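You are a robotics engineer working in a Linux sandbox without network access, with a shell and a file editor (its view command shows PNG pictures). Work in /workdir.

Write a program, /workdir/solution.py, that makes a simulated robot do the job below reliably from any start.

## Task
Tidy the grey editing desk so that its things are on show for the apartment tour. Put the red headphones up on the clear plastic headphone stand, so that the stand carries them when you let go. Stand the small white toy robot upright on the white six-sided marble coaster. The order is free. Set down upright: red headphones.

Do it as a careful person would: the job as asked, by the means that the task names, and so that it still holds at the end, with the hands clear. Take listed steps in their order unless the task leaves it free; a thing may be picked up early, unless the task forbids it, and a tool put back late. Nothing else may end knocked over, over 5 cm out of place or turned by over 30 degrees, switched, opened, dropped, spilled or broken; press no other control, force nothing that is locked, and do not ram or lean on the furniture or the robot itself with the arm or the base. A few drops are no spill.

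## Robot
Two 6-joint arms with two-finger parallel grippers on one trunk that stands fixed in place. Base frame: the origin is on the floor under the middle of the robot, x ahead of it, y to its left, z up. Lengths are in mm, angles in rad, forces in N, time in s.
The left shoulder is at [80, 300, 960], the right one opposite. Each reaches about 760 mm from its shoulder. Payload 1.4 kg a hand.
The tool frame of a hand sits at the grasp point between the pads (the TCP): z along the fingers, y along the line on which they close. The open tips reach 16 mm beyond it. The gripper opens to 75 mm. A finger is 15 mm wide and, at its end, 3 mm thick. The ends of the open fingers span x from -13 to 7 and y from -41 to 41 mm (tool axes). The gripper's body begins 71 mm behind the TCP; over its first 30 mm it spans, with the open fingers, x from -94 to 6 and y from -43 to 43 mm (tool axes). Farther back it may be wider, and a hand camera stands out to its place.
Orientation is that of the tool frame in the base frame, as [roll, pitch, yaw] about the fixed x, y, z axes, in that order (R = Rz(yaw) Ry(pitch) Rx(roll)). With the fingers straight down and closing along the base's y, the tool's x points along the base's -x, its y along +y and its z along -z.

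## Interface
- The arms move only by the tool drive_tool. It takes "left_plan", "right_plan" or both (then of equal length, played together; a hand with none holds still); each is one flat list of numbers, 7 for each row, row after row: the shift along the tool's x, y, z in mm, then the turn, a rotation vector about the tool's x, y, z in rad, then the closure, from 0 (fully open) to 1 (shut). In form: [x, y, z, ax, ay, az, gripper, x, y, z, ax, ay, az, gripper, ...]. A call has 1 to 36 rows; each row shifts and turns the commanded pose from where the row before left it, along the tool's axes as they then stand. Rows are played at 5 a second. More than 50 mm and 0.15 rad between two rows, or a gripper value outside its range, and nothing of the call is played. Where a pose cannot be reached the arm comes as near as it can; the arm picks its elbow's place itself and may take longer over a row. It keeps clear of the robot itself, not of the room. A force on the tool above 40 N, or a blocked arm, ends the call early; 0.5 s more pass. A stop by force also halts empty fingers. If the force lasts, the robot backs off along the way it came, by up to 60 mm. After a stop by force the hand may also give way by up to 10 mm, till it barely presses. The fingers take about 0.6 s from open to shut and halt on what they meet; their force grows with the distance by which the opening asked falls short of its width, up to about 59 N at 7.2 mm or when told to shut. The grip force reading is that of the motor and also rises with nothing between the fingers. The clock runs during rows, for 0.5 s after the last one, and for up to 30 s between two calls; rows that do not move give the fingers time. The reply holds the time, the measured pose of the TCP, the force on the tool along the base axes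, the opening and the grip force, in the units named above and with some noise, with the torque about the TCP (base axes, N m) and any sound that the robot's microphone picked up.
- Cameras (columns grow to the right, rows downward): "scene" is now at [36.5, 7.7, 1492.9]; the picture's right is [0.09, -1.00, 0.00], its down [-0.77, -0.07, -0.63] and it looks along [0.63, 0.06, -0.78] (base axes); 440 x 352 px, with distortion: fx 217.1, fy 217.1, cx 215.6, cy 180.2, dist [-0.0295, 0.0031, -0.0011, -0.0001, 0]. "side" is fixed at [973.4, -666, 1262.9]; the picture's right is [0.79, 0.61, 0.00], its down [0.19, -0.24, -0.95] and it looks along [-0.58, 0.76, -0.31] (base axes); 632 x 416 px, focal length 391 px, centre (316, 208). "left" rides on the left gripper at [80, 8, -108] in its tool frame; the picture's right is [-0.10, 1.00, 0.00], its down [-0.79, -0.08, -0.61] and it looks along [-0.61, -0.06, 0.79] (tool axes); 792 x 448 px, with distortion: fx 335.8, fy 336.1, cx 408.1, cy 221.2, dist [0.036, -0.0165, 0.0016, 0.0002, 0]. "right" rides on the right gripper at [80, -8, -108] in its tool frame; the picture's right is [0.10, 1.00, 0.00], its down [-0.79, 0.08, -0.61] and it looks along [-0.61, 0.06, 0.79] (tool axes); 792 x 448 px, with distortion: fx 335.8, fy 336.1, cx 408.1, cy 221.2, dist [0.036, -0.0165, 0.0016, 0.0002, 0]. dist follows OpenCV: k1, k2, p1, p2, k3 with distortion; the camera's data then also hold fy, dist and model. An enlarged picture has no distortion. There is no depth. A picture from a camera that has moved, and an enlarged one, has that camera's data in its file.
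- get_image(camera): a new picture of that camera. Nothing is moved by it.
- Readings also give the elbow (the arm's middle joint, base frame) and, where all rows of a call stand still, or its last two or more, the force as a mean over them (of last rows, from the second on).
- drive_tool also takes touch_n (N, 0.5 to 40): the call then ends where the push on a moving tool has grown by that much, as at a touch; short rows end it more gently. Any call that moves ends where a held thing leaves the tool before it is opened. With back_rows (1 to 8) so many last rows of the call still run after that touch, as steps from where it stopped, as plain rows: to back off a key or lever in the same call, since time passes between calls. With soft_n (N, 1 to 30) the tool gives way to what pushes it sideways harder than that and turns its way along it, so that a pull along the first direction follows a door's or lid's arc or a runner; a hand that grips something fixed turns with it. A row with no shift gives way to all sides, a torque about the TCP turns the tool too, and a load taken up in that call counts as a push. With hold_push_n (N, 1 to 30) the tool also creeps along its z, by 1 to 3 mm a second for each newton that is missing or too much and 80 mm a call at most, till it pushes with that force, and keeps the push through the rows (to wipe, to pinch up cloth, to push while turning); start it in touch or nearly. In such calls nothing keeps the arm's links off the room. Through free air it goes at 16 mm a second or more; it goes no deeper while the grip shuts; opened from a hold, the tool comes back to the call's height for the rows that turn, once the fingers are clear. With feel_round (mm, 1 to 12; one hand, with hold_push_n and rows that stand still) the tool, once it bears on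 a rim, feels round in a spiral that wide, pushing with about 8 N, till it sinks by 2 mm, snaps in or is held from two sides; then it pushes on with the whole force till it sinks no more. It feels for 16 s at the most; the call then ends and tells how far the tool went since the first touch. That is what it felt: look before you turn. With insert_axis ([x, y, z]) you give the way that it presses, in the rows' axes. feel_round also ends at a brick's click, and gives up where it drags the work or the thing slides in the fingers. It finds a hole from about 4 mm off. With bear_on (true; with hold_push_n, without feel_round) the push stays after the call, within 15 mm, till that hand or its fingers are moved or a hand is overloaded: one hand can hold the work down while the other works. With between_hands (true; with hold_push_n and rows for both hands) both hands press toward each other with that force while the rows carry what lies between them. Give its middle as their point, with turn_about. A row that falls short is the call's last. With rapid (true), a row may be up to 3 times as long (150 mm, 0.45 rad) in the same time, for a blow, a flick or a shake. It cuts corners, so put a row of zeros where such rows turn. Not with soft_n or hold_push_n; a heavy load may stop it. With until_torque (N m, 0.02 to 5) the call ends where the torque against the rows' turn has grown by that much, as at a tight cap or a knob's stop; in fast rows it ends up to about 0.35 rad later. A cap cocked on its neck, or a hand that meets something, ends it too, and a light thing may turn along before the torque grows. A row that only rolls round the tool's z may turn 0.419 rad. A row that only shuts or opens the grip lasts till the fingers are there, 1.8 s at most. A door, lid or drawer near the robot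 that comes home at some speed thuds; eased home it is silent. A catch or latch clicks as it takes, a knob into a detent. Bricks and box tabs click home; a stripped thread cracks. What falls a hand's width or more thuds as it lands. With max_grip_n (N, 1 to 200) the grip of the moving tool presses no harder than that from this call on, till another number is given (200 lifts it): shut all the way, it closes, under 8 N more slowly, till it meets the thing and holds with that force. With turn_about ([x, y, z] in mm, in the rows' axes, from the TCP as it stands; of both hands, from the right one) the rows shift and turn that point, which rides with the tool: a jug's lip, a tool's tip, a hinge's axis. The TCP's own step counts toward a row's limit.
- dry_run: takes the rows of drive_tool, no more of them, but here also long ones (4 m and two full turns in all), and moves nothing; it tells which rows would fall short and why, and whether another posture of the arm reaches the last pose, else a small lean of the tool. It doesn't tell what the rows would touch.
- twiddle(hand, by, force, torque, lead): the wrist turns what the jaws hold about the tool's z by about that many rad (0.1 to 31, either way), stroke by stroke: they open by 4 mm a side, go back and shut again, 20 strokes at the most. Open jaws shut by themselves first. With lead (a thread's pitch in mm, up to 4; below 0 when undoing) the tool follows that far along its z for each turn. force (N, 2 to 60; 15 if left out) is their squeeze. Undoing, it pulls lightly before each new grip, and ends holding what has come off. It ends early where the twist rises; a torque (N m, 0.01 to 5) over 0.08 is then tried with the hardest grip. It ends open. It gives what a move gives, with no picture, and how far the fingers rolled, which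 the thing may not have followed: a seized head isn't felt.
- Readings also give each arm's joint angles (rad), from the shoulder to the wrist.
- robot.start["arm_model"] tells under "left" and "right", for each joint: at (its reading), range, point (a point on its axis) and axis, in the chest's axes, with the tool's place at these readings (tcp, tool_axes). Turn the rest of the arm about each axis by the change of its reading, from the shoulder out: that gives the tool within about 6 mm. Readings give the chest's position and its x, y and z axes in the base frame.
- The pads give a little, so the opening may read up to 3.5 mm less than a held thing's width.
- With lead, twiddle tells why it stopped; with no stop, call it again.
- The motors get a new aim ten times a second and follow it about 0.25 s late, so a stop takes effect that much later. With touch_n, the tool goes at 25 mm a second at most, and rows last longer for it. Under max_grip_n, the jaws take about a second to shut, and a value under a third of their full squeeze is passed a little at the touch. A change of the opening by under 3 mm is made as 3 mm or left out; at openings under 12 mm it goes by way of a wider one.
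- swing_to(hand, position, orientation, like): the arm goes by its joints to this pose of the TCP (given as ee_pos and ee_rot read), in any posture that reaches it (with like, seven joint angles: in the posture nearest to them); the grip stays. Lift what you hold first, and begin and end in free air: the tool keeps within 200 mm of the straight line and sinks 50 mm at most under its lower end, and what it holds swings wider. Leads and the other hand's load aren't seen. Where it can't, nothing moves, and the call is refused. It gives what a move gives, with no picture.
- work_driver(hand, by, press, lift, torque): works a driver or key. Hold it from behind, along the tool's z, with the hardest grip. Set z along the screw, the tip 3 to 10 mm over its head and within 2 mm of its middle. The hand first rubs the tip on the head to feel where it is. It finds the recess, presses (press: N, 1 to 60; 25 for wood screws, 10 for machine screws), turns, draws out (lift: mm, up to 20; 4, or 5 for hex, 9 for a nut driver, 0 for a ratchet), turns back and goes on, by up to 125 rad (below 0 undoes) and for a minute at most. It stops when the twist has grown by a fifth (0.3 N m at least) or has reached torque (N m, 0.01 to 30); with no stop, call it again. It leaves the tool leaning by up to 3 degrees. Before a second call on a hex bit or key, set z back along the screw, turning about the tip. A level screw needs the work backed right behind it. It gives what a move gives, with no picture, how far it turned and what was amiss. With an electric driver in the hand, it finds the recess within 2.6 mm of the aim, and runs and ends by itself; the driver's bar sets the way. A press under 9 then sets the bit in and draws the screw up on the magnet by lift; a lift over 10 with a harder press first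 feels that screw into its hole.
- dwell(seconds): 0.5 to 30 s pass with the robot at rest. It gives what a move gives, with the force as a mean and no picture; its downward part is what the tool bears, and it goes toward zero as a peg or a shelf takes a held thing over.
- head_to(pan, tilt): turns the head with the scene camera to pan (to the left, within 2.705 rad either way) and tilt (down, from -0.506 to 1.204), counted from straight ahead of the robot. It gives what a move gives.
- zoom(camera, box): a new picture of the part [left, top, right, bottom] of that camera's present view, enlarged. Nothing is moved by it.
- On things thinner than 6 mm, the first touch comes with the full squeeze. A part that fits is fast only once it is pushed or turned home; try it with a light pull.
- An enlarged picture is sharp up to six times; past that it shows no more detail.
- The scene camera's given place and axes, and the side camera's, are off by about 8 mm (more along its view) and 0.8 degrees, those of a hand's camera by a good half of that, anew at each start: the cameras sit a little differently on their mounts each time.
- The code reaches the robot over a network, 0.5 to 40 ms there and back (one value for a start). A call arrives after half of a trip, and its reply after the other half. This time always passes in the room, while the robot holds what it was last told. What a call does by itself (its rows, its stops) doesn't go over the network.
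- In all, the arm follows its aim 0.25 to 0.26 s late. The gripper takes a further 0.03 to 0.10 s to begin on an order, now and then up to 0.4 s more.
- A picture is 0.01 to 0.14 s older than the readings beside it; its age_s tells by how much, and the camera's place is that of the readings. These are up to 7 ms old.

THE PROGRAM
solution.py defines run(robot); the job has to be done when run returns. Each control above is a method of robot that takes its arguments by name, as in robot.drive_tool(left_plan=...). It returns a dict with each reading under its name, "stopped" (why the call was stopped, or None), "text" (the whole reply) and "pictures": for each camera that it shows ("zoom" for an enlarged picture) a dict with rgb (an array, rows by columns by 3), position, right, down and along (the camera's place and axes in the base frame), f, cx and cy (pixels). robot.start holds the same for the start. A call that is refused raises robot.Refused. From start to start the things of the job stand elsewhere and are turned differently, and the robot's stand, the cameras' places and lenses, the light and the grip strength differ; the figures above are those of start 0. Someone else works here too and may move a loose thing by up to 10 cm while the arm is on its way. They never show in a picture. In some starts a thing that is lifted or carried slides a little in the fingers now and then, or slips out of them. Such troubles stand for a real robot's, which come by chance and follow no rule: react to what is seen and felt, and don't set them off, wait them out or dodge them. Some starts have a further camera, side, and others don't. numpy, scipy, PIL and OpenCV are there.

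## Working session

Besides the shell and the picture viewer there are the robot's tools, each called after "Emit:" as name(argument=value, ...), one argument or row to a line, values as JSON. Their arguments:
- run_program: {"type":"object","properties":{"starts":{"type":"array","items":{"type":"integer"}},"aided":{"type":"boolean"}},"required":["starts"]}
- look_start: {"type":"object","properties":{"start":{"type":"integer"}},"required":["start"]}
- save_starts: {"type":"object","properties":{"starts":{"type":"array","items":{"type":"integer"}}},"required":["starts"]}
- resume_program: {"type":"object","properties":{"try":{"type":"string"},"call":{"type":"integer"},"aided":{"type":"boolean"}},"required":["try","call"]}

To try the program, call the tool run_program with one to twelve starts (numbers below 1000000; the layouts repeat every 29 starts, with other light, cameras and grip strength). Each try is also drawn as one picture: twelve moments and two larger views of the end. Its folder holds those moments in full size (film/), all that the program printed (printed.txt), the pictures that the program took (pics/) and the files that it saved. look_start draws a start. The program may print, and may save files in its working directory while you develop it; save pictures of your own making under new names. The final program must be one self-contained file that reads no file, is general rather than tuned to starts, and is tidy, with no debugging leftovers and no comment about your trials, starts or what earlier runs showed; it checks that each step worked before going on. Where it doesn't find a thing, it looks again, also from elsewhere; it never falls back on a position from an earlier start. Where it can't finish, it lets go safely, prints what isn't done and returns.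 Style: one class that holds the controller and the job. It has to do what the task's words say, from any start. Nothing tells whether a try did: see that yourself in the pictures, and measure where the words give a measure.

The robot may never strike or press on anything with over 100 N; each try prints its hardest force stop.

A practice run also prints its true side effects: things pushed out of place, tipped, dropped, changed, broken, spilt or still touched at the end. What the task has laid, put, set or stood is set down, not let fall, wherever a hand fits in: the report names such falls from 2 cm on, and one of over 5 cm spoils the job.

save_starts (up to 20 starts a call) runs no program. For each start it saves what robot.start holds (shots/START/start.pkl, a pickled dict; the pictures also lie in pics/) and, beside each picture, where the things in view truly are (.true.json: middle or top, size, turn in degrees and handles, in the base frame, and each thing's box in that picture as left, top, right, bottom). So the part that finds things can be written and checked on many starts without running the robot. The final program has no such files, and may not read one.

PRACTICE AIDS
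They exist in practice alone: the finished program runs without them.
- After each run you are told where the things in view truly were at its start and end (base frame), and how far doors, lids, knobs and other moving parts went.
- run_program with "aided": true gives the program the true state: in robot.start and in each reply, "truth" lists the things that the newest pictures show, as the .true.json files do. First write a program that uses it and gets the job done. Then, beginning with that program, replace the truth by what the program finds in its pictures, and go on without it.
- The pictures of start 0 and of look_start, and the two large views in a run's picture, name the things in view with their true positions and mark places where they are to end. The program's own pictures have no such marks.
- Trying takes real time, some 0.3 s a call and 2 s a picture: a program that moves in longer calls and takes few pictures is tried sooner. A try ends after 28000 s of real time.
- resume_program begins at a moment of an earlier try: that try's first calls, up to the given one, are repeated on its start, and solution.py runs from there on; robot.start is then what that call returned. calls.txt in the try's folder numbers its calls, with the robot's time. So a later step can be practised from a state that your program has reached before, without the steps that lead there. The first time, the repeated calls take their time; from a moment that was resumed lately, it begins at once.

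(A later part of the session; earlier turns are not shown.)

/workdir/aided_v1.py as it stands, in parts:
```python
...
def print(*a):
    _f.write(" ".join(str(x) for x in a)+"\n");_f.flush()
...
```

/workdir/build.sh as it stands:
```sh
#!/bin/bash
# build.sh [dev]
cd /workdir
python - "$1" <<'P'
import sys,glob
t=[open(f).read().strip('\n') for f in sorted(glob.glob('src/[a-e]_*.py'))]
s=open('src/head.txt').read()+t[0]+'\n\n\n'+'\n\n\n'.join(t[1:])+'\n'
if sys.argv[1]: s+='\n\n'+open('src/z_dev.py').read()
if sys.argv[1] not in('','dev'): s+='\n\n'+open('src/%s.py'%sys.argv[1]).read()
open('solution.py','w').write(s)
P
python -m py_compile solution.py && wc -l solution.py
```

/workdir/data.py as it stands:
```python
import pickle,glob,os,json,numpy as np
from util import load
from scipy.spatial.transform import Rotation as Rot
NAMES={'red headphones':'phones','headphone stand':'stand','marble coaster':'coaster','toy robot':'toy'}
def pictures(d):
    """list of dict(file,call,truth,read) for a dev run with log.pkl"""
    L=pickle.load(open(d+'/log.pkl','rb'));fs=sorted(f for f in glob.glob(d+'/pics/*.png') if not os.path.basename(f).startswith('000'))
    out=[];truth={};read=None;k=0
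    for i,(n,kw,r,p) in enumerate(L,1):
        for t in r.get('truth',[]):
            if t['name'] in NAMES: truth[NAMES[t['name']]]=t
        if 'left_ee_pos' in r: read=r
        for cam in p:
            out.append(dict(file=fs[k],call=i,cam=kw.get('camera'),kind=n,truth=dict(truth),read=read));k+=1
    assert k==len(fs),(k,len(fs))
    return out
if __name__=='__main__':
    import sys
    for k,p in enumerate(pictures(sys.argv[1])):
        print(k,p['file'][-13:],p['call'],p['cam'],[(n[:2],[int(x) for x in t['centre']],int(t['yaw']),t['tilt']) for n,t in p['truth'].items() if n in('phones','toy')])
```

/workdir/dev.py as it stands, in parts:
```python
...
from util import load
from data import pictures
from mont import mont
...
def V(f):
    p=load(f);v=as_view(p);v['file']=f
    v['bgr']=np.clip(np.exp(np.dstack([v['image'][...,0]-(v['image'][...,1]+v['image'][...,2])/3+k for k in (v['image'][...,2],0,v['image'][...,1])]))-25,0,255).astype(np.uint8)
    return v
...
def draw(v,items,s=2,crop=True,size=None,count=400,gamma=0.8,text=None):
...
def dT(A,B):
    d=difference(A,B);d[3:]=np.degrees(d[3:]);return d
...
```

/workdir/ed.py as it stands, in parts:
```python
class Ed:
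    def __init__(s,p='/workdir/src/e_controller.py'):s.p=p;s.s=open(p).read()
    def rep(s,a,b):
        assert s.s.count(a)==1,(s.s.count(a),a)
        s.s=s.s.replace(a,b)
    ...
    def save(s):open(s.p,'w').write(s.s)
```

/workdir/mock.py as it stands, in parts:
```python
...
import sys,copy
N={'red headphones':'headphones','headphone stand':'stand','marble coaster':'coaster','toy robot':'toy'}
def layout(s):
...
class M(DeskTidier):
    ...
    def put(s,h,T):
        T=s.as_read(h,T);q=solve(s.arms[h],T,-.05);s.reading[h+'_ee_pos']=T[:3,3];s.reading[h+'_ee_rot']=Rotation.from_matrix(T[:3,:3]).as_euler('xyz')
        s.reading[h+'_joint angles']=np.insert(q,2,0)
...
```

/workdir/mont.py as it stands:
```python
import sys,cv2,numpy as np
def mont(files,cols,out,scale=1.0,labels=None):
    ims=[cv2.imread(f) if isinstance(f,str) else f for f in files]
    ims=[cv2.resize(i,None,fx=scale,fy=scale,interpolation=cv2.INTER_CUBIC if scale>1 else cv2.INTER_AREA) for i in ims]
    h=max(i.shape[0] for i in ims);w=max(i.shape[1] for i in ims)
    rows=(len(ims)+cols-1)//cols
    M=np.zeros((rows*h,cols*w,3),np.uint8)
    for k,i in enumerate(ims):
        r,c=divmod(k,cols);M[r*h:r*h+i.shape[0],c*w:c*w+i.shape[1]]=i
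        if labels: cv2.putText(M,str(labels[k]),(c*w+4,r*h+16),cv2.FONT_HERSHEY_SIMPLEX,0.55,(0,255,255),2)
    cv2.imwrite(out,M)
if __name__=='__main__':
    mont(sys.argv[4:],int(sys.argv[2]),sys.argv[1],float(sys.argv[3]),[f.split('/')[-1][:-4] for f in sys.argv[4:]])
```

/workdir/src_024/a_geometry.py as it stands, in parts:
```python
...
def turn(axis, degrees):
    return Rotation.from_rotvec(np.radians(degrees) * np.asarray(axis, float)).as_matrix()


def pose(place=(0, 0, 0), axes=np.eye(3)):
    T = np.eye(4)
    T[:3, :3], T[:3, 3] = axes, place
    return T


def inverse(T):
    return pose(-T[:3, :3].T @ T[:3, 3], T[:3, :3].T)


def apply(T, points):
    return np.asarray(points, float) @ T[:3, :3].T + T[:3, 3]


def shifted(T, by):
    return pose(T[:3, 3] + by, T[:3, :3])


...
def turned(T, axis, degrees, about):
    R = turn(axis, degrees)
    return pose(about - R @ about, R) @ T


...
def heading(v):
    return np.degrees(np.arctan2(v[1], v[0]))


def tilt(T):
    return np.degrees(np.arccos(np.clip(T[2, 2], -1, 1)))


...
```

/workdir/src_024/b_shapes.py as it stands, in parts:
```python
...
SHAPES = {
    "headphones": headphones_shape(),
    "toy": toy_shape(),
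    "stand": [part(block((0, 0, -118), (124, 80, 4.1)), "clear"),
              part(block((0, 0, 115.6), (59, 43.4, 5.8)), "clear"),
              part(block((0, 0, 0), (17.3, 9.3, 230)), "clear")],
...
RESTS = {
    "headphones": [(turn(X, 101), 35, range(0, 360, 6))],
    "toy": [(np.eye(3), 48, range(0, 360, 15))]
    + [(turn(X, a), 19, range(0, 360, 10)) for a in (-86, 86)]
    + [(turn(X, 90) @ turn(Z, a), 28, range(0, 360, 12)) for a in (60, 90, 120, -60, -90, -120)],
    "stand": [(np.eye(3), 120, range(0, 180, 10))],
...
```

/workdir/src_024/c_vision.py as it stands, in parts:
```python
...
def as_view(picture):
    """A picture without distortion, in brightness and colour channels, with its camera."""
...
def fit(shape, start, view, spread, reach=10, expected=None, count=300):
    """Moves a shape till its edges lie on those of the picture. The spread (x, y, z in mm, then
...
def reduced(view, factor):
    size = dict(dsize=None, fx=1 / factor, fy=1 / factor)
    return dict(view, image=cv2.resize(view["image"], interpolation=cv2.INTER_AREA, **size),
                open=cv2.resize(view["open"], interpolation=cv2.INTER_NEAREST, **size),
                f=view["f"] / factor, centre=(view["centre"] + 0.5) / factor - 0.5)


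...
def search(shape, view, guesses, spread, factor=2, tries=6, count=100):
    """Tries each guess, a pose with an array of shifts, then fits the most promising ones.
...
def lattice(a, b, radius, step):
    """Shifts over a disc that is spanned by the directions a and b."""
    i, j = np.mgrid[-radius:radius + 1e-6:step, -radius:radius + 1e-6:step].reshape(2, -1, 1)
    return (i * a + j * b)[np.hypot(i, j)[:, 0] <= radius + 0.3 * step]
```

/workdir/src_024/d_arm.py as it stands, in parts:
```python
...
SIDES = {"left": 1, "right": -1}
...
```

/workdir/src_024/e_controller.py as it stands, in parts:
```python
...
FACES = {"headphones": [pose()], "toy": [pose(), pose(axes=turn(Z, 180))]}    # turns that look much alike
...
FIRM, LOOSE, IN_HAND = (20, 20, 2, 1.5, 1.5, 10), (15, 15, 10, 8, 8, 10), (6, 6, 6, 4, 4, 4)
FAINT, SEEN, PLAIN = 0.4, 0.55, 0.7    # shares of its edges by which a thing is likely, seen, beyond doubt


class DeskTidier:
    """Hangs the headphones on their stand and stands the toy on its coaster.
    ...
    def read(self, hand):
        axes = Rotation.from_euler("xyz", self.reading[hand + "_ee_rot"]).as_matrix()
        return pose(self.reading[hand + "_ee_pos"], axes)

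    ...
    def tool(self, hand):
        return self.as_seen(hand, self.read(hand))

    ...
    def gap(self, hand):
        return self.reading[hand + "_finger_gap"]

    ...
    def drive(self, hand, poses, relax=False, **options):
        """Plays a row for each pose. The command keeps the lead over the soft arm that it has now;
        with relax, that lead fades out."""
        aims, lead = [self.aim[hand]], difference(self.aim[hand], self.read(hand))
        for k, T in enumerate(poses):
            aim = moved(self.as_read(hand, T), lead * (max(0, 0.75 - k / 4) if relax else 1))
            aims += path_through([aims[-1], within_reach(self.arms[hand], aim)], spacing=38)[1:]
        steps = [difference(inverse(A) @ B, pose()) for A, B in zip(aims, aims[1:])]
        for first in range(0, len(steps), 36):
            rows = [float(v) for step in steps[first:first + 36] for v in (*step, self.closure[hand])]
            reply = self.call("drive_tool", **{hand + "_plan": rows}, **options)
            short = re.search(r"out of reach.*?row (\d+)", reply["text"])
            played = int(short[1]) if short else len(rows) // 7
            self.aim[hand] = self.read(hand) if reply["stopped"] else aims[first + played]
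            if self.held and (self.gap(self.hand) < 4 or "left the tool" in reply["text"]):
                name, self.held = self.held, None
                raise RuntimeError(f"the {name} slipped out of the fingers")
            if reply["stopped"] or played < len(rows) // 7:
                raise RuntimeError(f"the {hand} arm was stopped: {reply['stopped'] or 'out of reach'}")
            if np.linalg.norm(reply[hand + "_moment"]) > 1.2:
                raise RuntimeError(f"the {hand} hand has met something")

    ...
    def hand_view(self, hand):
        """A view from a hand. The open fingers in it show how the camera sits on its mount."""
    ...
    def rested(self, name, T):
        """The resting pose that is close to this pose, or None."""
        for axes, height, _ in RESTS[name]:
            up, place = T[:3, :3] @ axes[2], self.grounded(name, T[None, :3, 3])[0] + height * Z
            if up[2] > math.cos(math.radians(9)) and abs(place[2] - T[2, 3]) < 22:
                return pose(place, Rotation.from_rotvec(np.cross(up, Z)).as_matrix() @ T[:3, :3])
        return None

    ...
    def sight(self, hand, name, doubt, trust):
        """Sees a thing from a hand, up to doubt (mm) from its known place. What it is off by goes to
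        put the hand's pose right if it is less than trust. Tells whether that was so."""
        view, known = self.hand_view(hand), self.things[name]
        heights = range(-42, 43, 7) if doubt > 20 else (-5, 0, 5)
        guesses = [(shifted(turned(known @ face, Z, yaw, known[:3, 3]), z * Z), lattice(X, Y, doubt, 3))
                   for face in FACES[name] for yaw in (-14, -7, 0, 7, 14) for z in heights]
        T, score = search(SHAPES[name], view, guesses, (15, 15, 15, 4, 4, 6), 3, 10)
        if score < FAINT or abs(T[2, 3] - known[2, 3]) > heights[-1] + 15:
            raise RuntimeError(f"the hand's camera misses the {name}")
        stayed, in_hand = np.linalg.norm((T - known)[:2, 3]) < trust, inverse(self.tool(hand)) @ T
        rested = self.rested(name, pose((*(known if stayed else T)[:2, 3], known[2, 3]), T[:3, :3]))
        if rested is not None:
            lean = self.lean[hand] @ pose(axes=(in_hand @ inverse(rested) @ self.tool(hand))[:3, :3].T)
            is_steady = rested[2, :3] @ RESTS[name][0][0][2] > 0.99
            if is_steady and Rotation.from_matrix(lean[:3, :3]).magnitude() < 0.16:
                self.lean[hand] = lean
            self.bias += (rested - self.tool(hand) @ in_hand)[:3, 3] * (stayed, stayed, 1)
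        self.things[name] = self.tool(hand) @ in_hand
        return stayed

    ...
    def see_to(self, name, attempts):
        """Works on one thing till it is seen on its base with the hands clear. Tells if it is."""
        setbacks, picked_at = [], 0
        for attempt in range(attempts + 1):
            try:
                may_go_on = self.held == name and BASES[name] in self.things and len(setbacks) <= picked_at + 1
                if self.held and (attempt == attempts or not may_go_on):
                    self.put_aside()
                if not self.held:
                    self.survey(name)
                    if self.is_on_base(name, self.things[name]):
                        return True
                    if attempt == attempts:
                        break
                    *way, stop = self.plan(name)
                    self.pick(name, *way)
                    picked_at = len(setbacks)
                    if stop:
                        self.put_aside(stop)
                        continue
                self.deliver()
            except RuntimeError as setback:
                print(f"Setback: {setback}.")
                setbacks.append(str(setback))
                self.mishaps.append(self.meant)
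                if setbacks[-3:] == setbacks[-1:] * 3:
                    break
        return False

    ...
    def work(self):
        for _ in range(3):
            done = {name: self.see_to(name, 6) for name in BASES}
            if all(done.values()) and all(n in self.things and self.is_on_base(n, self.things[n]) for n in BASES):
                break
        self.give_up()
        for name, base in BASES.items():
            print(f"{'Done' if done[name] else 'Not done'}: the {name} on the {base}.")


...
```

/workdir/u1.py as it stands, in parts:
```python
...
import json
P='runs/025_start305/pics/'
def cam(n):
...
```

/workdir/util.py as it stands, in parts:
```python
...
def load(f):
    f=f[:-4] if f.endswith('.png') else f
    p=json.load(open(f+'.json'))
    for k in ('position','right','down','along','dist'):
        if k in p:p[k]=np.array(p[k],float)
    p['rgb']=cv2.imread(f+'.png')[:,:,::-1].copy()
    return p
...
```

```bash
cd /workdir && cat util.py | head -20; cat > u2.py <<'P'
from dev import *
from mock import M,R
import json,sys
P='runs/025_start305/pics/'
m=M(15)
def given(h):
    s=SIDES[h];return pose((80,8*s,-108),Rotation.from_matrix(np.array([[-.1*s,1,0],[-.79,-.08*s,-.61],[-.61,-.06*s,.79]]).T).as_matrix())
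def setpic(n):
    h=n.split('_')[1];p=load(P+n+'.png');v=as_view(p);m.put(h,v['camera']@inverse(given(h)));m.call=lambda *a,**k:{'pictures':{h:p}};return h
ims=[]
for n,guess in [('404_right',None),('406_right',None),('409_right',None),('418_right',None),('420_right',None),('470_right',(420,121,30)),('472_right',(420,121,30))]:
    h=setpic(n);v=m.hand_view(h);v['bgr']=V(P+n+'.png')['bgr']
    g=guess or (380,160,60)
    best=None
    guesses=[(pose((g[0],g[1],794+z),turn(Z,g[2]+y)@turn(X,101)),lattice(X,Y,66 if guess else 80,3)) for y in ((-14,-7,0,7,14) if guess else range(-28,29,7)) for z in (range(-42,43,7) if guess else (-7,0,7))]
    T,s=search(SHAPES['headphones'],v,guesses,(15,15,15,4,4,6),3,10)
    r=[fit(SHAPES['headphones'],T,reduced(v,k),(15,15,15,4,4,6),4) for k in (1.5,2,3)]
    print(n,T[:3,3],heading(T[:3,0]).round(),tilt(T).round(),'%.2f'%s,['%.2f %s'%(b,dT(a,T)[:3]) for a,b in r])
    ims.append(draw(v,[(SHAPES['headphones'],T)],1,False,text=n+' %.2f'%s))
mont(ims,3,'v/a.png',0.66)
P
export OMP_NUM_THREADS=1 OPENBLAS_NUM_THREADS=1; python u2.py
```

```text
import json,cv2,numpy as np
from scipy.spatial.transform import Rotation as Rot
def load(f):
    f=f[:-4] if f.endswith('.png') else f
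    p=json.load(open(f+'.json'))
    for k in ('position','right','down','along','dist'):
        if k in p:p[k]=np.array(p[k],float)
    p['rgb']=cv2.imread(f+'.png')[:,:,::-1].copy()
    return p
def proj(p,X):
    d=np.atleast_2d(X)-p['position'];z=d@p['along'];x=d@p['right']/z;y=d@p['down']/z
    if 'dist' in p:
        k1,k2,p1,p2,k3=p['dist'];r=x*x+y*y;s=1+k1*r+k2*r*r
        x,y=x*s+2*p1*x*y+p2*(r+2*x*x),y*s+p1*(r+2*y*y)+2*p2*x*y
    return np.c_[p['cx']+p['f']*x,p['cy']+p.get('fy',p['f'])*y]
def ray(p,uv):
    uv=np.atleast_2d(np.array(uv,float))
    K=np.array([[p['f'],0,p['cx']],[0,p.get('fy',p['f']),p['cy']],[0,0,1]])
    n=cv2.undistortPoints(uv[:,None,:],K,p.get('dist',np.zeros(5)))[:,0]
    d=n[:,:1]*p['right']+n[:,1:]*p['down']+p['along']
404_right [379.3 171.8 790.3] 65.0 103.0 0.68 ['0.75 [-0.   0.1 -0. ]', '0.77 [-0.1  0.   0.1]', '0.77 [-0.1  0.3 -0.4]']
406_right [383.  171.1 794.1] 65.0 103.0 0.60 ['0.65 [-0.   0.   0.2]', '0.68 [-0.1  0.1  0.3]', '0.70 [-0.4  0.3  0.2]']
409_right [385.2 171.9 794.4] 65.0 103.0 0.55 ['0.62 [-0.  0.  0.]', '0.65 [-0.1 -0.   0.1]', '0.67 [-0.1  0.  -0.3]']
418_right [379.1 171.8 790.2] 65.0 103.0 0.67 ['0.73 [-0. -0.  0.]', '0.76 [-0.2  0.1  0.1]', '0.76 [-0.5  0.3 -0.2]']
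420_right [384.  171.  791.8] 65.0 103.0 0.60 ['0.67 [ 0.  -0.   0.1]', '0.71 [-0.2 -0.   0.1]', '0.73 [-0.2  0.  -0.1]']
470_right [418.3 112.1 790.5] 30.0 102.0 0.66 ['0.73 [ 0.   0.1 -0.1]', '0.75 [ 0.   0.2 -0.2]', '0.75 [ 0.7  0.8 -1. ]']
472_right [423.8 113.5 785.5] 30.0 102.0 0.62 ['0.68 [-0.5 -0.3  0.2]', '0.72 [-0.3 -0.1 -0.2]', '0.77 [ 0.3  0.3 -0.8]']
```

View /workdir/v/a.png

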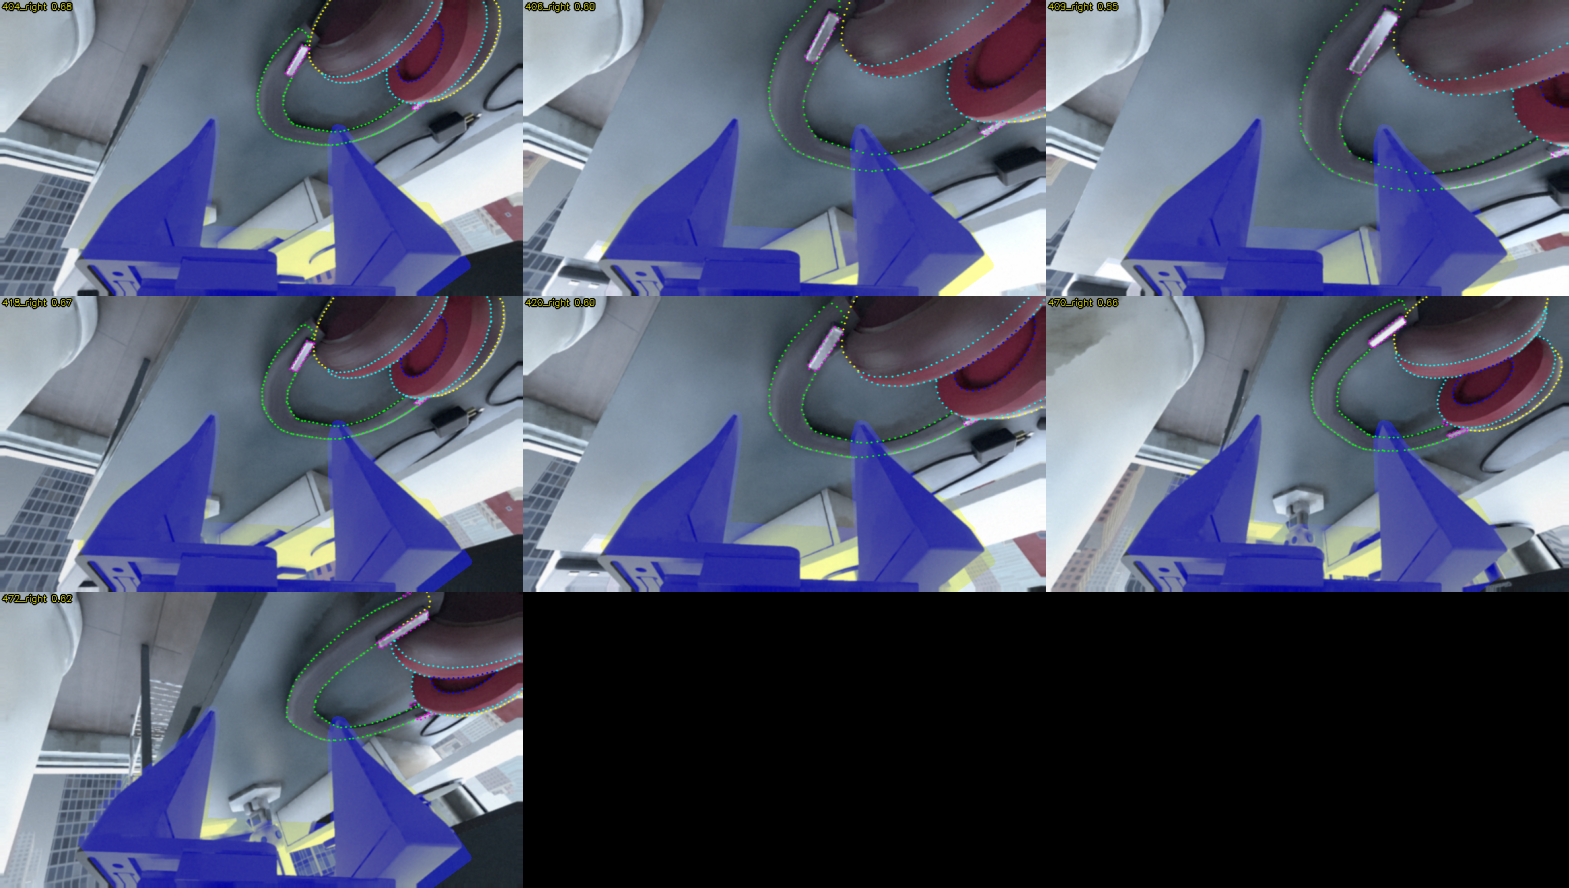

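```bash
cd /workdir && cat > u3.py <<'P'
from dev import *
from mock import M,R
P='runs/025_start305/pics/'
m=M(15)
def given(h):
    s=SIDES[h];return pose((80,8*s,-108),Rotation.from_matrix(np.array([[-.1*s,1,0],[-.79,-.08*s,-.61],[-.61,-.06*s,.79]]).T).as_matrix())
p=load(P+'406_right.png');m.put('right',as_view(p)['camera']@inverse(given('right')));m.call=lambda *a,**k:{'pictures':{'right':p}}
for k in range(30):
    if k%3==0:m.things['headphones']=pose((383,171,795),turn(Z,65)@turn(X,101))
    try:m.sight('right','headphones',15,15)
    except RuntimeError as e:print(k,e);break
    L=m.lean['right'][:3,:3];print(k,'%.0e'%abs(L.T@L-np.eye(3)).max(),end='; ')
P
export OMP_NUM_THREADS=1 OPENBLAS_NUM_THREADS=1; python u3.py; echo; python st6.py 017 018 019 020 024 026 2>&1 | head -40
```

```text
0 1e-15; 1 8e-15; 2 5e-14; 3 2e-13; 4 9e-13; 5 5e-12; 6 1e-11; 7 8e-11; 8 5e-10; 9 1e-09; 10 8e-09; 11 5e-08; 12 1e-07; 13 8e-07; 14 5e-06; 15 1e-05; 16 8e-05; 17 5e-04; 18 1e-03; 19 8e-03; 20 5e-02; 21 1e-01; 22 the hand's camera misses the headphones

('first', 'coaster')                     28 [0.94 0.95 0.95 0.96 0.97 0.97 0.97]
('first', 'headphones')                  28 [0.71 0.72 0.72 0.75 0.76 0.77 0.78]
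('first', 'stand')                       28 [0.8  0.8  0.81 0.88 0.9  0.91 0.92]
('first', 'toy')                         28 [0.72 0.72 0.73 0.78 0.79 0.81 0.81]
('on xy', 'headphones')                  86 [ 0.32  0.42  1.16  3.73  8.77 11.23 12.3 ]
('on xy', 'toy')                         83 [ 0.32  1.18  2.99  6.08 11.88 18.84 21.49]
('on z', 'headphones')                   86 [-3.3  -1.01  0.45  1.8   3.55  4.4   4.6 ]
('on z', 'toy')                          83 [-7.9  -3.1  -2.5  -1.    4.48  7.69 15.2 ]
('over', 'hp')                           29 [-3.25 -2.24 -0.65  1.01  3.44 46.55 98.98]
('over', 'toy')                          39 [-5.02 -2.34  0.36  3.75  7.12 14.61 14.9 ]
('sight score', 'headphones', False)     64 [0.47 0.51 0.53 0.57 0.61 0.64 0.65]
('sight score', 'headphones', True)      35 [0.11 0.17 0.61 0.66 0.68 0.69 0.69]
('sight score', 'toy', False)            76 [0.13 0.57 0.67 0.75 0.78 0.79 0.8 ]
('sight score', 'toy', True)             42 [0.34 0.55 0.67 0.76 0.79 0.8  0.8 ]
('sight tilt', 'headphones')             32 [0.1  0.1  0.1  0.8  2.28 3.83 4.2 ]
('sight tilt', 'toy')                    33 [0.3  0.36 0.56 2.   4.36 4.64 4.9 ]
bias xy                                  212 [ 0.    0.27  4.56 13.04 29.96 39.83 42.34]
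bias z                                   212 [-22.   -19.69 -11.09  -0.5    6.37  12.27  14.9 ]
fingers score                            217 [0.47 0.55 0.63 0.69 0.72 0.73 0.75]
fingers xy                               217 [ 0.41  1.16  1.6   4.3   8.01  8.96 13.71]
lean                                     212 [0.   0.21 0.91 2.13 4.16 4.6  4.97]
room score                               28 [0.68 0.68 0.7  0.75 0.76 0.78 0.79]
room x                                   28 [-15.3  -14.27 -10.24  10.25  48.52  75.87  79.  ]
room y                                   28 [-52.5  -44.62 -35.86  -4.2   28.28  37.15  39.9 ]
room yaw                                 28 [-46.   -45.46 -45.   -44.5  -44.   -44.   -44.  ]
room z                                   28 [-10.    -9.35  -8.6   -1.15   2.94   6.84   7.7 ]
```

```bash
cd /workdir && cat ed.py && python - <<'P'
from ed import Ed
e=Ed(['src/e_controller.py'])
e.rep('''            lean = self.lean[hand] @ pose(axes=(in_hand @ inverse(rested) @ self.tool(hand))[:3, :3].T)
            is_steady = rested[2, :3] @ RESTS[name][0][0][2] > 0.99
            if is_steady and Rotation.from_matrix(lean[:3, :3]).magnitude() < 0.16:
                self.lean[hand] = lean
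''','''            lean = Rotation.from_matrix((inverse(self.read(hand)) @ rested @ inverse(in_hand))[:3, :3])
            is_steady = rested[2, :3] @ RESTS[name][0][0][2] > 0.99
            if is_steady and lean.magnitude() < 0.16:
                self.lean[hand] = pose(axes=lean.as_matrix())
''')
e.rep('''                name, self.held = self.held, None
                raise RuntimeError(f"the {name} slipped out of the fingers")
''','''                self.held = None
                raise RuntimeError(SLIPPED)
''')
e.rep('''FAINT, SEEN, PLAIN = 0.4, 0.55, 0.7    # shares of its edges by which a thing is likely, seen, beyond doubt
''','''FAINT, SEEN, PLAIN = 0.4, 0.55, 0.7    # shares of its edges by which a thing is likely, seen, beyond doubt
SLIPPED = "the load slipped out of the fingers"
''')
e.rep('''                print(f"Setback: {setback}.")
                setbacks.append(str(setback))
''','''                print(f"Setback with the {name}: {setback}.")
                if str(setback) == SLIPPED:
                    continue
                setbacks.append(str(setback))
''')
e.rep("self.see_to(name, 6)","self.see_to(name, 10)")
e.save()
P
export OMP_NUM_THREADS=1 OPENBLAS_NUM_THREADS=1; python u3.py | tail -c 200; echo
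cat > u4.py <<'P'
from dev import *
from mock import M,R
import sys
def given(h):
    s=SIDES[h];return pose((80,8*s,-108),Rotation.from_matrix(np.array([[-.1*s,1,0],[-.79,-.08*s,-.61],[-.61,-.06*s,.79]]).T).as_matrix())
H={301:(460,63),302:(425,28),303:(425,28),304:(425,28),305:(460,63),306:(425,28),307:(460,-7),308:(425,28),309:(460,-7),310:(460,-7),311:(460,-7),312:(495,28)}
rng=np.random.default_rng(0);out={}
for st in list(H)[int(sys.argv[1])::2]:
  for name,h in (('headphones','right'),('toy','left')):
    m=M(st%29);fs=sorted(glob.glob(f'runs/025_start{st}/pics/*_{h}.png'))[1:4]
    known=m.things[name]
    for k,f in enumerate(fs):
        p=load(f);m.put(h,as_view(p)['camera']@inverse(given(h)));m.call=lambda *a,**k:{'pictures':{h:p}}
        v=m.hand_view(h)
        def S(known,doubt,red):
            hs=range(-42,43,7) if doubt>20 else (-5,0,5)
            g=[(shifted(turned(known@face,Z,yaw,known[:3,3]),z*Z),lattice(X,Y,doubt,3)) for face in FACES[name] for yaw in (-14,-7,0,7,14) for z in hs]
            return search(SHAPES[name],reduced(v,red),g,(15,15,15,4,4,6),3/red,10)
        if k==0:known,_=S(known,66,1);continue
        for red in (1,1.5,2):
            T,s=S(known,15,red);out.setdefault((name,red,'true'),[]).append(s)
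        known=T
        for j in range(3):
            a=rng.uniform(0,6.28);K=shifted(known,rng.uniform(45,100)*np.array([np.cos(a),np.sin(a),0]))
            for red in (1,1.5,2):
                try:T,s=S(K,15,red)
                except Exception as e:print(e);continue
                if np.linalg.norm((T-known)[:3,3])>10:out.setdefault((name,red,'false'),[]).append(s)
for k in sorted(out):print(k,len(out[k]),np.percentile(out[k],[0,10,50,90,100]).round(2).tolist())
P
(python u4.py 0 > /tmp/u4a.txt 2>&1 &  python u4.py 1 > /tmp/u4b.txt 2>&1; wait); cat /tmp/u4a.txt /tmp/u4b.txt
```

```text
class Ed:
    def __init__(s,p='/workdir/src/e_controller.py'):s.p=p;s.s=open(p).read()
    def rep(s,a,b):
        assert s.s.count(a)==1,(s.s.count(a),a)
        s.s=s.s.replace(a,b)
    def fn(s,name,text):
        import re
        m=re.search(r'^( *)def %s\(.*?(?=^\1def |^\1# ---|^def |^class |\Z)'%name,s.s,re.S|re.M);assert m,name
        tail=m.group(0)[len(m.group(0).rstrip('\n')):]
        s.s=s.s[:m.start()]+(text.strip('\n')+tail if text.strip() else '')+s.s[m.end():]
    def save(s):open(s.p,'w').write(s.s)
 6 1e-11; 7 8e-11; 8 5e-10; 9 1e-09; 10 8e-09; 11 5e-08; 12 1e-07; 13 8e-07; 14 5e-06; 15 1e-05; 16 8e-05; 17 5e-04; 18 1e-03; 19 8e-03; 20 5e-02; 21 1e-01; 22 the hand's camera misses the headphones

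('headphones', 1, 'false') 36 [0.07, 0.08, 0.11, 0.15, 0.25]
('headphones', 1, 'true') 12 [0.51, 0.52, 0.58, 0.61, 0.65]
('headphones', 1.5, 'false') 36 [0.09, 0.11, 0.14, 0.18, 0.28]
('headphones', 1.5, 'true') 12 [0.59, 0.6, 0.64, 0.67, 0.72]
('headphones', 2, 'false') 36 [0.1, 0.13, 0.16, 0.21, 0.32]
('headphones', 2, 'true') 12 [0.63, 0.64, 0.67, 0.71, 0.73]
('toy', 1, 'false') 34 [0.17, 0.2, 0.26, 0.33, 0.4]
('toy', 1, 'true') 12 [0.73, 0.74, 0.76, 0.78, 0.8]
('toy', 1.5, 'false') 34 [0.23, 0.25, 0.31, 0.4, 0.48]
('toy', 1.5, 'true') 12 [0.75, 0.76, 0.78, 0.79, 0.8]
('toy', 2, 'false') 33 [0.26, 0.28, 0.35, 0.44, 0.47]
('toy', 2, 'true') 12 [0.75, 0.75, 0.77, 0.79, 0.8]
('headphones', 1, 'false') 36 [0.07, 0.07, 0.11, 0.18, 0.24]
('headphones', 1, 'true') 12 [0.51, 0.52, 0.57, 0.62, 0.64]
('headphones', 1.5, 'false') 36 [0.09, 0.1, 0.13, 0.21, 0.27]
('headphones', 1.5, 'true') 12 [0.59, 0.59, 0.63, 0.67, 0.7]
('headphones', 2, 'false') 36 [0.1, 0.12, 0.16, 0.23, 0.3]
('headphones', 2, 'true') 12 [0.62, 0.63, 0.66, 0.7, 0.73]
('toy', 1, 'false') 34 [0.19, 0.22, 0.28, 0.34, 0.38]
('toy', 1, 'true') 12 [0.69, 0.71, 0.74, 0.76, 0.77]
('toy', 1.5, 'false') 34 [0.24, 0.26, 0.34, 0.4, 0.42]
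('toy', 1.5, 'true') 12 [0.73, 0.74, 0.77, 0.78, 0.78]
('toy', 2, 'false') 34 [0.25, 0.29, 0.37, 0.45, 0.47]
('toy', 2, 'true') 12 [0.74, 0.75, 0.77, 0.77, 0.78]Traceback (most recent call last):
  File "<stdin>", line 2, in <module>
  File "/workdir/ed.py", line 2, in __init__
    def __init__(s,p='/workdir/src/e_controller.py'):s.p=p;s.s=open(p).read()
                                                               ~~~~^^^
TypeError: expected str, bytes or os.PathLike object, not list
```

```bash
cd /workdir && python - <<'P'
from ed import Ed
e=Ed()
e.rep('''            lean = self.lean[hand] @ pose(axes=(in_hand @ inverse(rested) @ self.tool(hand))[:3, :3].T)
            is_steady = rested[2, :3] @ RESTS[name][0][0][2] > 0.99
            if is_steady and Rotation.from_matrix(lean[:3, :3]).magnitude() < 0.16:
                self.lean[hand] = lean
''','''            lean = Rotation.from_matrix((inverse(self.read(hand)) @ rested @ inverse(in_hand))[:3, :3])
            is_steady = rested[2, :3] @ RESTS[name][0][0][2] > 0.99
            if is_steady and lean.magnitude() < 0.16:
                self.lean[hand] = pose(axes=lean.as_matrix())
''')
e.rep('''                name, self.held = self.held, None
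                raise RuntimeError(f"the {name} slipped out of the fingers")
''','''                self.held = None
                raise RuntimeError(SLIPPED)
''')
e.rep('''FAINT, SEEN, PLAIN = 0.4, 0.55, 0.7    # shares of its edges by which a thing is likely, seen, beyond doubt
''','''FAINT, SEEN, PLAIN = 0.4, 0.55, 0.7    # shares of its edges by which a thing is likely, seen, beyond doubt
SEEN_CLOSE_UP = {"headphones": 0.35, "toy": 0.45}
SLIPPED = "the load slipped out of the fingers"
''')
e.rep("if score < FAINT or abs(T[2, 3] - known[2, 3])","if score < SEEN_CLOSE_UP[name] or abs(T[2, 3] - known[2, 3])")
e.rep('''                print(f"Setback: {setback}.")
                setbacks.append(str(setback))
''','''                print(f"Setback with the {name}: {setback}.")
                if str(setback) == SLIPPED:
                    continue
                setbacks.append(str(setback))
''')
e.rep("self.see_to(name, 6)","self.see_to(name, 10)")
e.save()
P
export OMP_NUM_THREADS=1 OPENBLAS_NUM_THREADS=1; python u3.py | tail -c 200; echo; cat src/inject.py src/moved.py; cat summ2.py
```

```text
10 3e-16; 11 2e-16; 12 2e-16; 13 1e-16; 14 2e-16; 15 2e-18; 16 2e-16; 17 2e-16; 18 2e-16; 19 2e-16; 20 1e-16; 21 2e-16; 22 1e-16; 23 2e-16; 24 2e-16; 25 1e-16; 26 2e-16; 27 6e-16; 28 3e-16; 29 2e-16; 
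# ======== fault injection (development only)
import zlib
_WHAT, _ROWS, _STOP = "toy", (1, 16), False
_call2 = DeskTidier.call
_st = {"rows": 0, "at": None}
def call2(self, control, **k):
    if _st["at"] is None:
        rng = np.random.default_rng(zlib.crc32(self.robot.start["text"].encode())); _st["at"] = int(rng.integers(*_ROWS))
    if control == "drive_tool" and self.held == _WHAT and _st["rows"] >= 0:
        key = self.hand + "_plan"; rows = np.array(k[key]).reshape(-1, 7)
        i = _st["at"] + 7 - _st["rows"]; _st["rows"] += len(rows)
        if i < len(rows):
            rows[max(i, 0):max(i, 0) + 3, 6] = 1 - (self.gap(self.hand) + 6) / 75
            rows = np.r_[rows[:max(i, 0) + 3], [[0, 0, 0, 0, 0, 0, rows[max(i, 0), 6]]] * 2, [[0, 0, 0, 0, 0, 0, 1]] * 3]
            _st["rows"] = -1; at = self.load()[:3, 3]
            r = _call2(self, control, **{key: rows.ravel().tolist()})
            self.aim[self.hand] = self.read(self.hand); at = self.load()[:3, 3]
            _call2(self, "get_image", camera="scene")
            print("INJECTED at", apply(inverse(self.room), at), "->", apply(inverse(self.room), _truth[_WHAT]["centre"]), _truth[_WHAT]["tilt"])
            if _STOP: raise KeyboardInterrupt
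            return dict(r, stopped="the held thing left the tool", text="the held thing left the tool") if self.gap(self.hand) < 25 else r
    return _call2(self, control, **k)
DeskTidier.call = call2
# ======== stale beliefs (development only): each thing is believed to be up to 10 cm from where it is
import zlib
_m = {"done": set(), "blind": {}}
def _offset(self, name):
    rng = np.random.default_rng(zlib.crc32((self.robot.start["text"] + name).encode()))
    T = self.things[name]
    for _ in range(500):
        a, r = rng.uniform(0, 360), rng.uniform(30, 100)
        U = shifted(turned(T, Z, rng.uniform(-20, 20), T[:3, 3]), turn(Z, a) @ X * r)
        x, y, _z = apply(inverse(self.room), U[:3, 3])
        if name == "toy":
            if not (y > RISER_FRONT + 30 and y < 590 and x < 620): continue
            U[2, 3] = self.grounded(name, U[None, :3, 3])[0, 2] + 48
        elif not (DESK_FRONT + 70 < y < RISER_FRONT - 80 and x < 680): continue
        if name != "toy" and min(np.linalg.norm((V - U)[:2, 3]) for n, V in self.things.items() if n != name) < 130: continue
        print("STALE", name, (U - T)[:3, 3].round()); _p("STALE", name, (U - T)[:3, 3].round())
        self.things[name] = U
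        _m["blind"][name] = int(rng.integers(1, 5)) if name not in BASES else 0
        return
_survey = DeskTidier.survey
def survey(self, name):
    _survey(self, name)
    if name not in _m["done"]:
        _m["done"].add(name); _offset(self, name)
_deliver = DeskTidier.deliver
def deliver(self):
    base = BASES[self.held]
    if base not in _m["done"]:
        _m["done"].add(base); _offset(self, base)
    _deliver(self)
_confirm = DeskTidier.confirm
def confirm(self, name, *a):
    if _m["blind"].get(name):
        _m["blind"][name] -= 1; return True
    return _confirm(self, name, *a)
DeskTidier.survey, DeskTidier.deliver, DeskTidier.confirm = survey, deliver, confirm
import sys,glob,re,collections
for d in sorted(glob.glob('runs/%s_start*'%sys.argv[1])):
    t=open(d+'/printed.txt').read();c=collections.Counter(l[:90] for l in t.split('\n') if l.startswith(('Setback','Not done')))
    s=''
    try:
        D=open(d+'/dev.txt').read().split('\n')
        big=[(l.split()[0],l.split()[-1]) for l in D if re.match(r'^ *\d+ +-> [\d.]+$',l) and float(l.split()[-1])>9]
        s=str(big)+str([l.split('->')[1].split(' stop')[0] for l in D if re.search(r'-> (left|right) g',l)])
    except FileNotFoundError:pass
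    print(d[5:],s,dict(c))
```

```bash
cd /workdir && cat > src/inject2.py <<'P'
# ======== fault injection (development only)
import zlib
_PLAN = {"headphones": (2, (1, 22)), "toy": (1, (1, 16))}
_call2 = DeskTidier.call
_st = {"rows": 0, "at": None, "n": {"headphones": 0, "toy": 0}, "rng": None}
_pick = DeskTidier.pick
def pick(self, name, *a):
    _pick(self, name, *a)
    _st["rng"] = _st["rng"] or np.random.default_rng(zlib.crc32(self.robot.start["text"].encode()))
    _st["rows"], _st["at"] = 0, int(_st["rng"].integers(*_PLAN[name][1])) if _st["n"][name] < _PLAN[name][0] else None
DeskTidier.pick = pick
def call2(self, control, **k):
    if control == "drive_tool" and self.held and _st["at"] is not None:
        what = self.held
        key = self.hand + "_plan"; rows = np.array(k[key]).reshape(-1, 7)
        i = _st["at"] + 7 - _st["rows"]; _st["rows"] += len(rows)
        if i < len(rows):
            rows[max(i, 0):max(i, 0) + 3, 6] = 1 - (self.gap(self.hand) + 6) / 75
            rows = np.r_[rows[:max(i, 0) + 3], [[0, 0, 0, 0, 0, 0, rows[max(i, 0), 6]]] * 2, [[0, 0, 0, 0, 0, 0, 1]] * 3]
            _st["at"] = None; _st["n"][what] += 1
            r = _call2(self, control, **{key: rows.ravel().tolist()})
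            self.aim[self.hand] = self.read(self.hand); at = self.load()[:3, 3]
            _call2(self, "get_image", camera="scene")
            print("INJECTED", what, apply(inverse(self.room), at).round(), "->", apply(inverse(self.room), _truth[what]["centre"]).round(), _truth[what]["tilt"])
            return dict(r, stopped="the held thing left the tool", text="the held thing left the tool") if self.gap(self.hand) < 20 else dict(r, stopped="injected")
    return _call2(self, control, **k)
DeskTidier.call = call2
P
./build.sh inject2
```

```text
1514 solution.py
```

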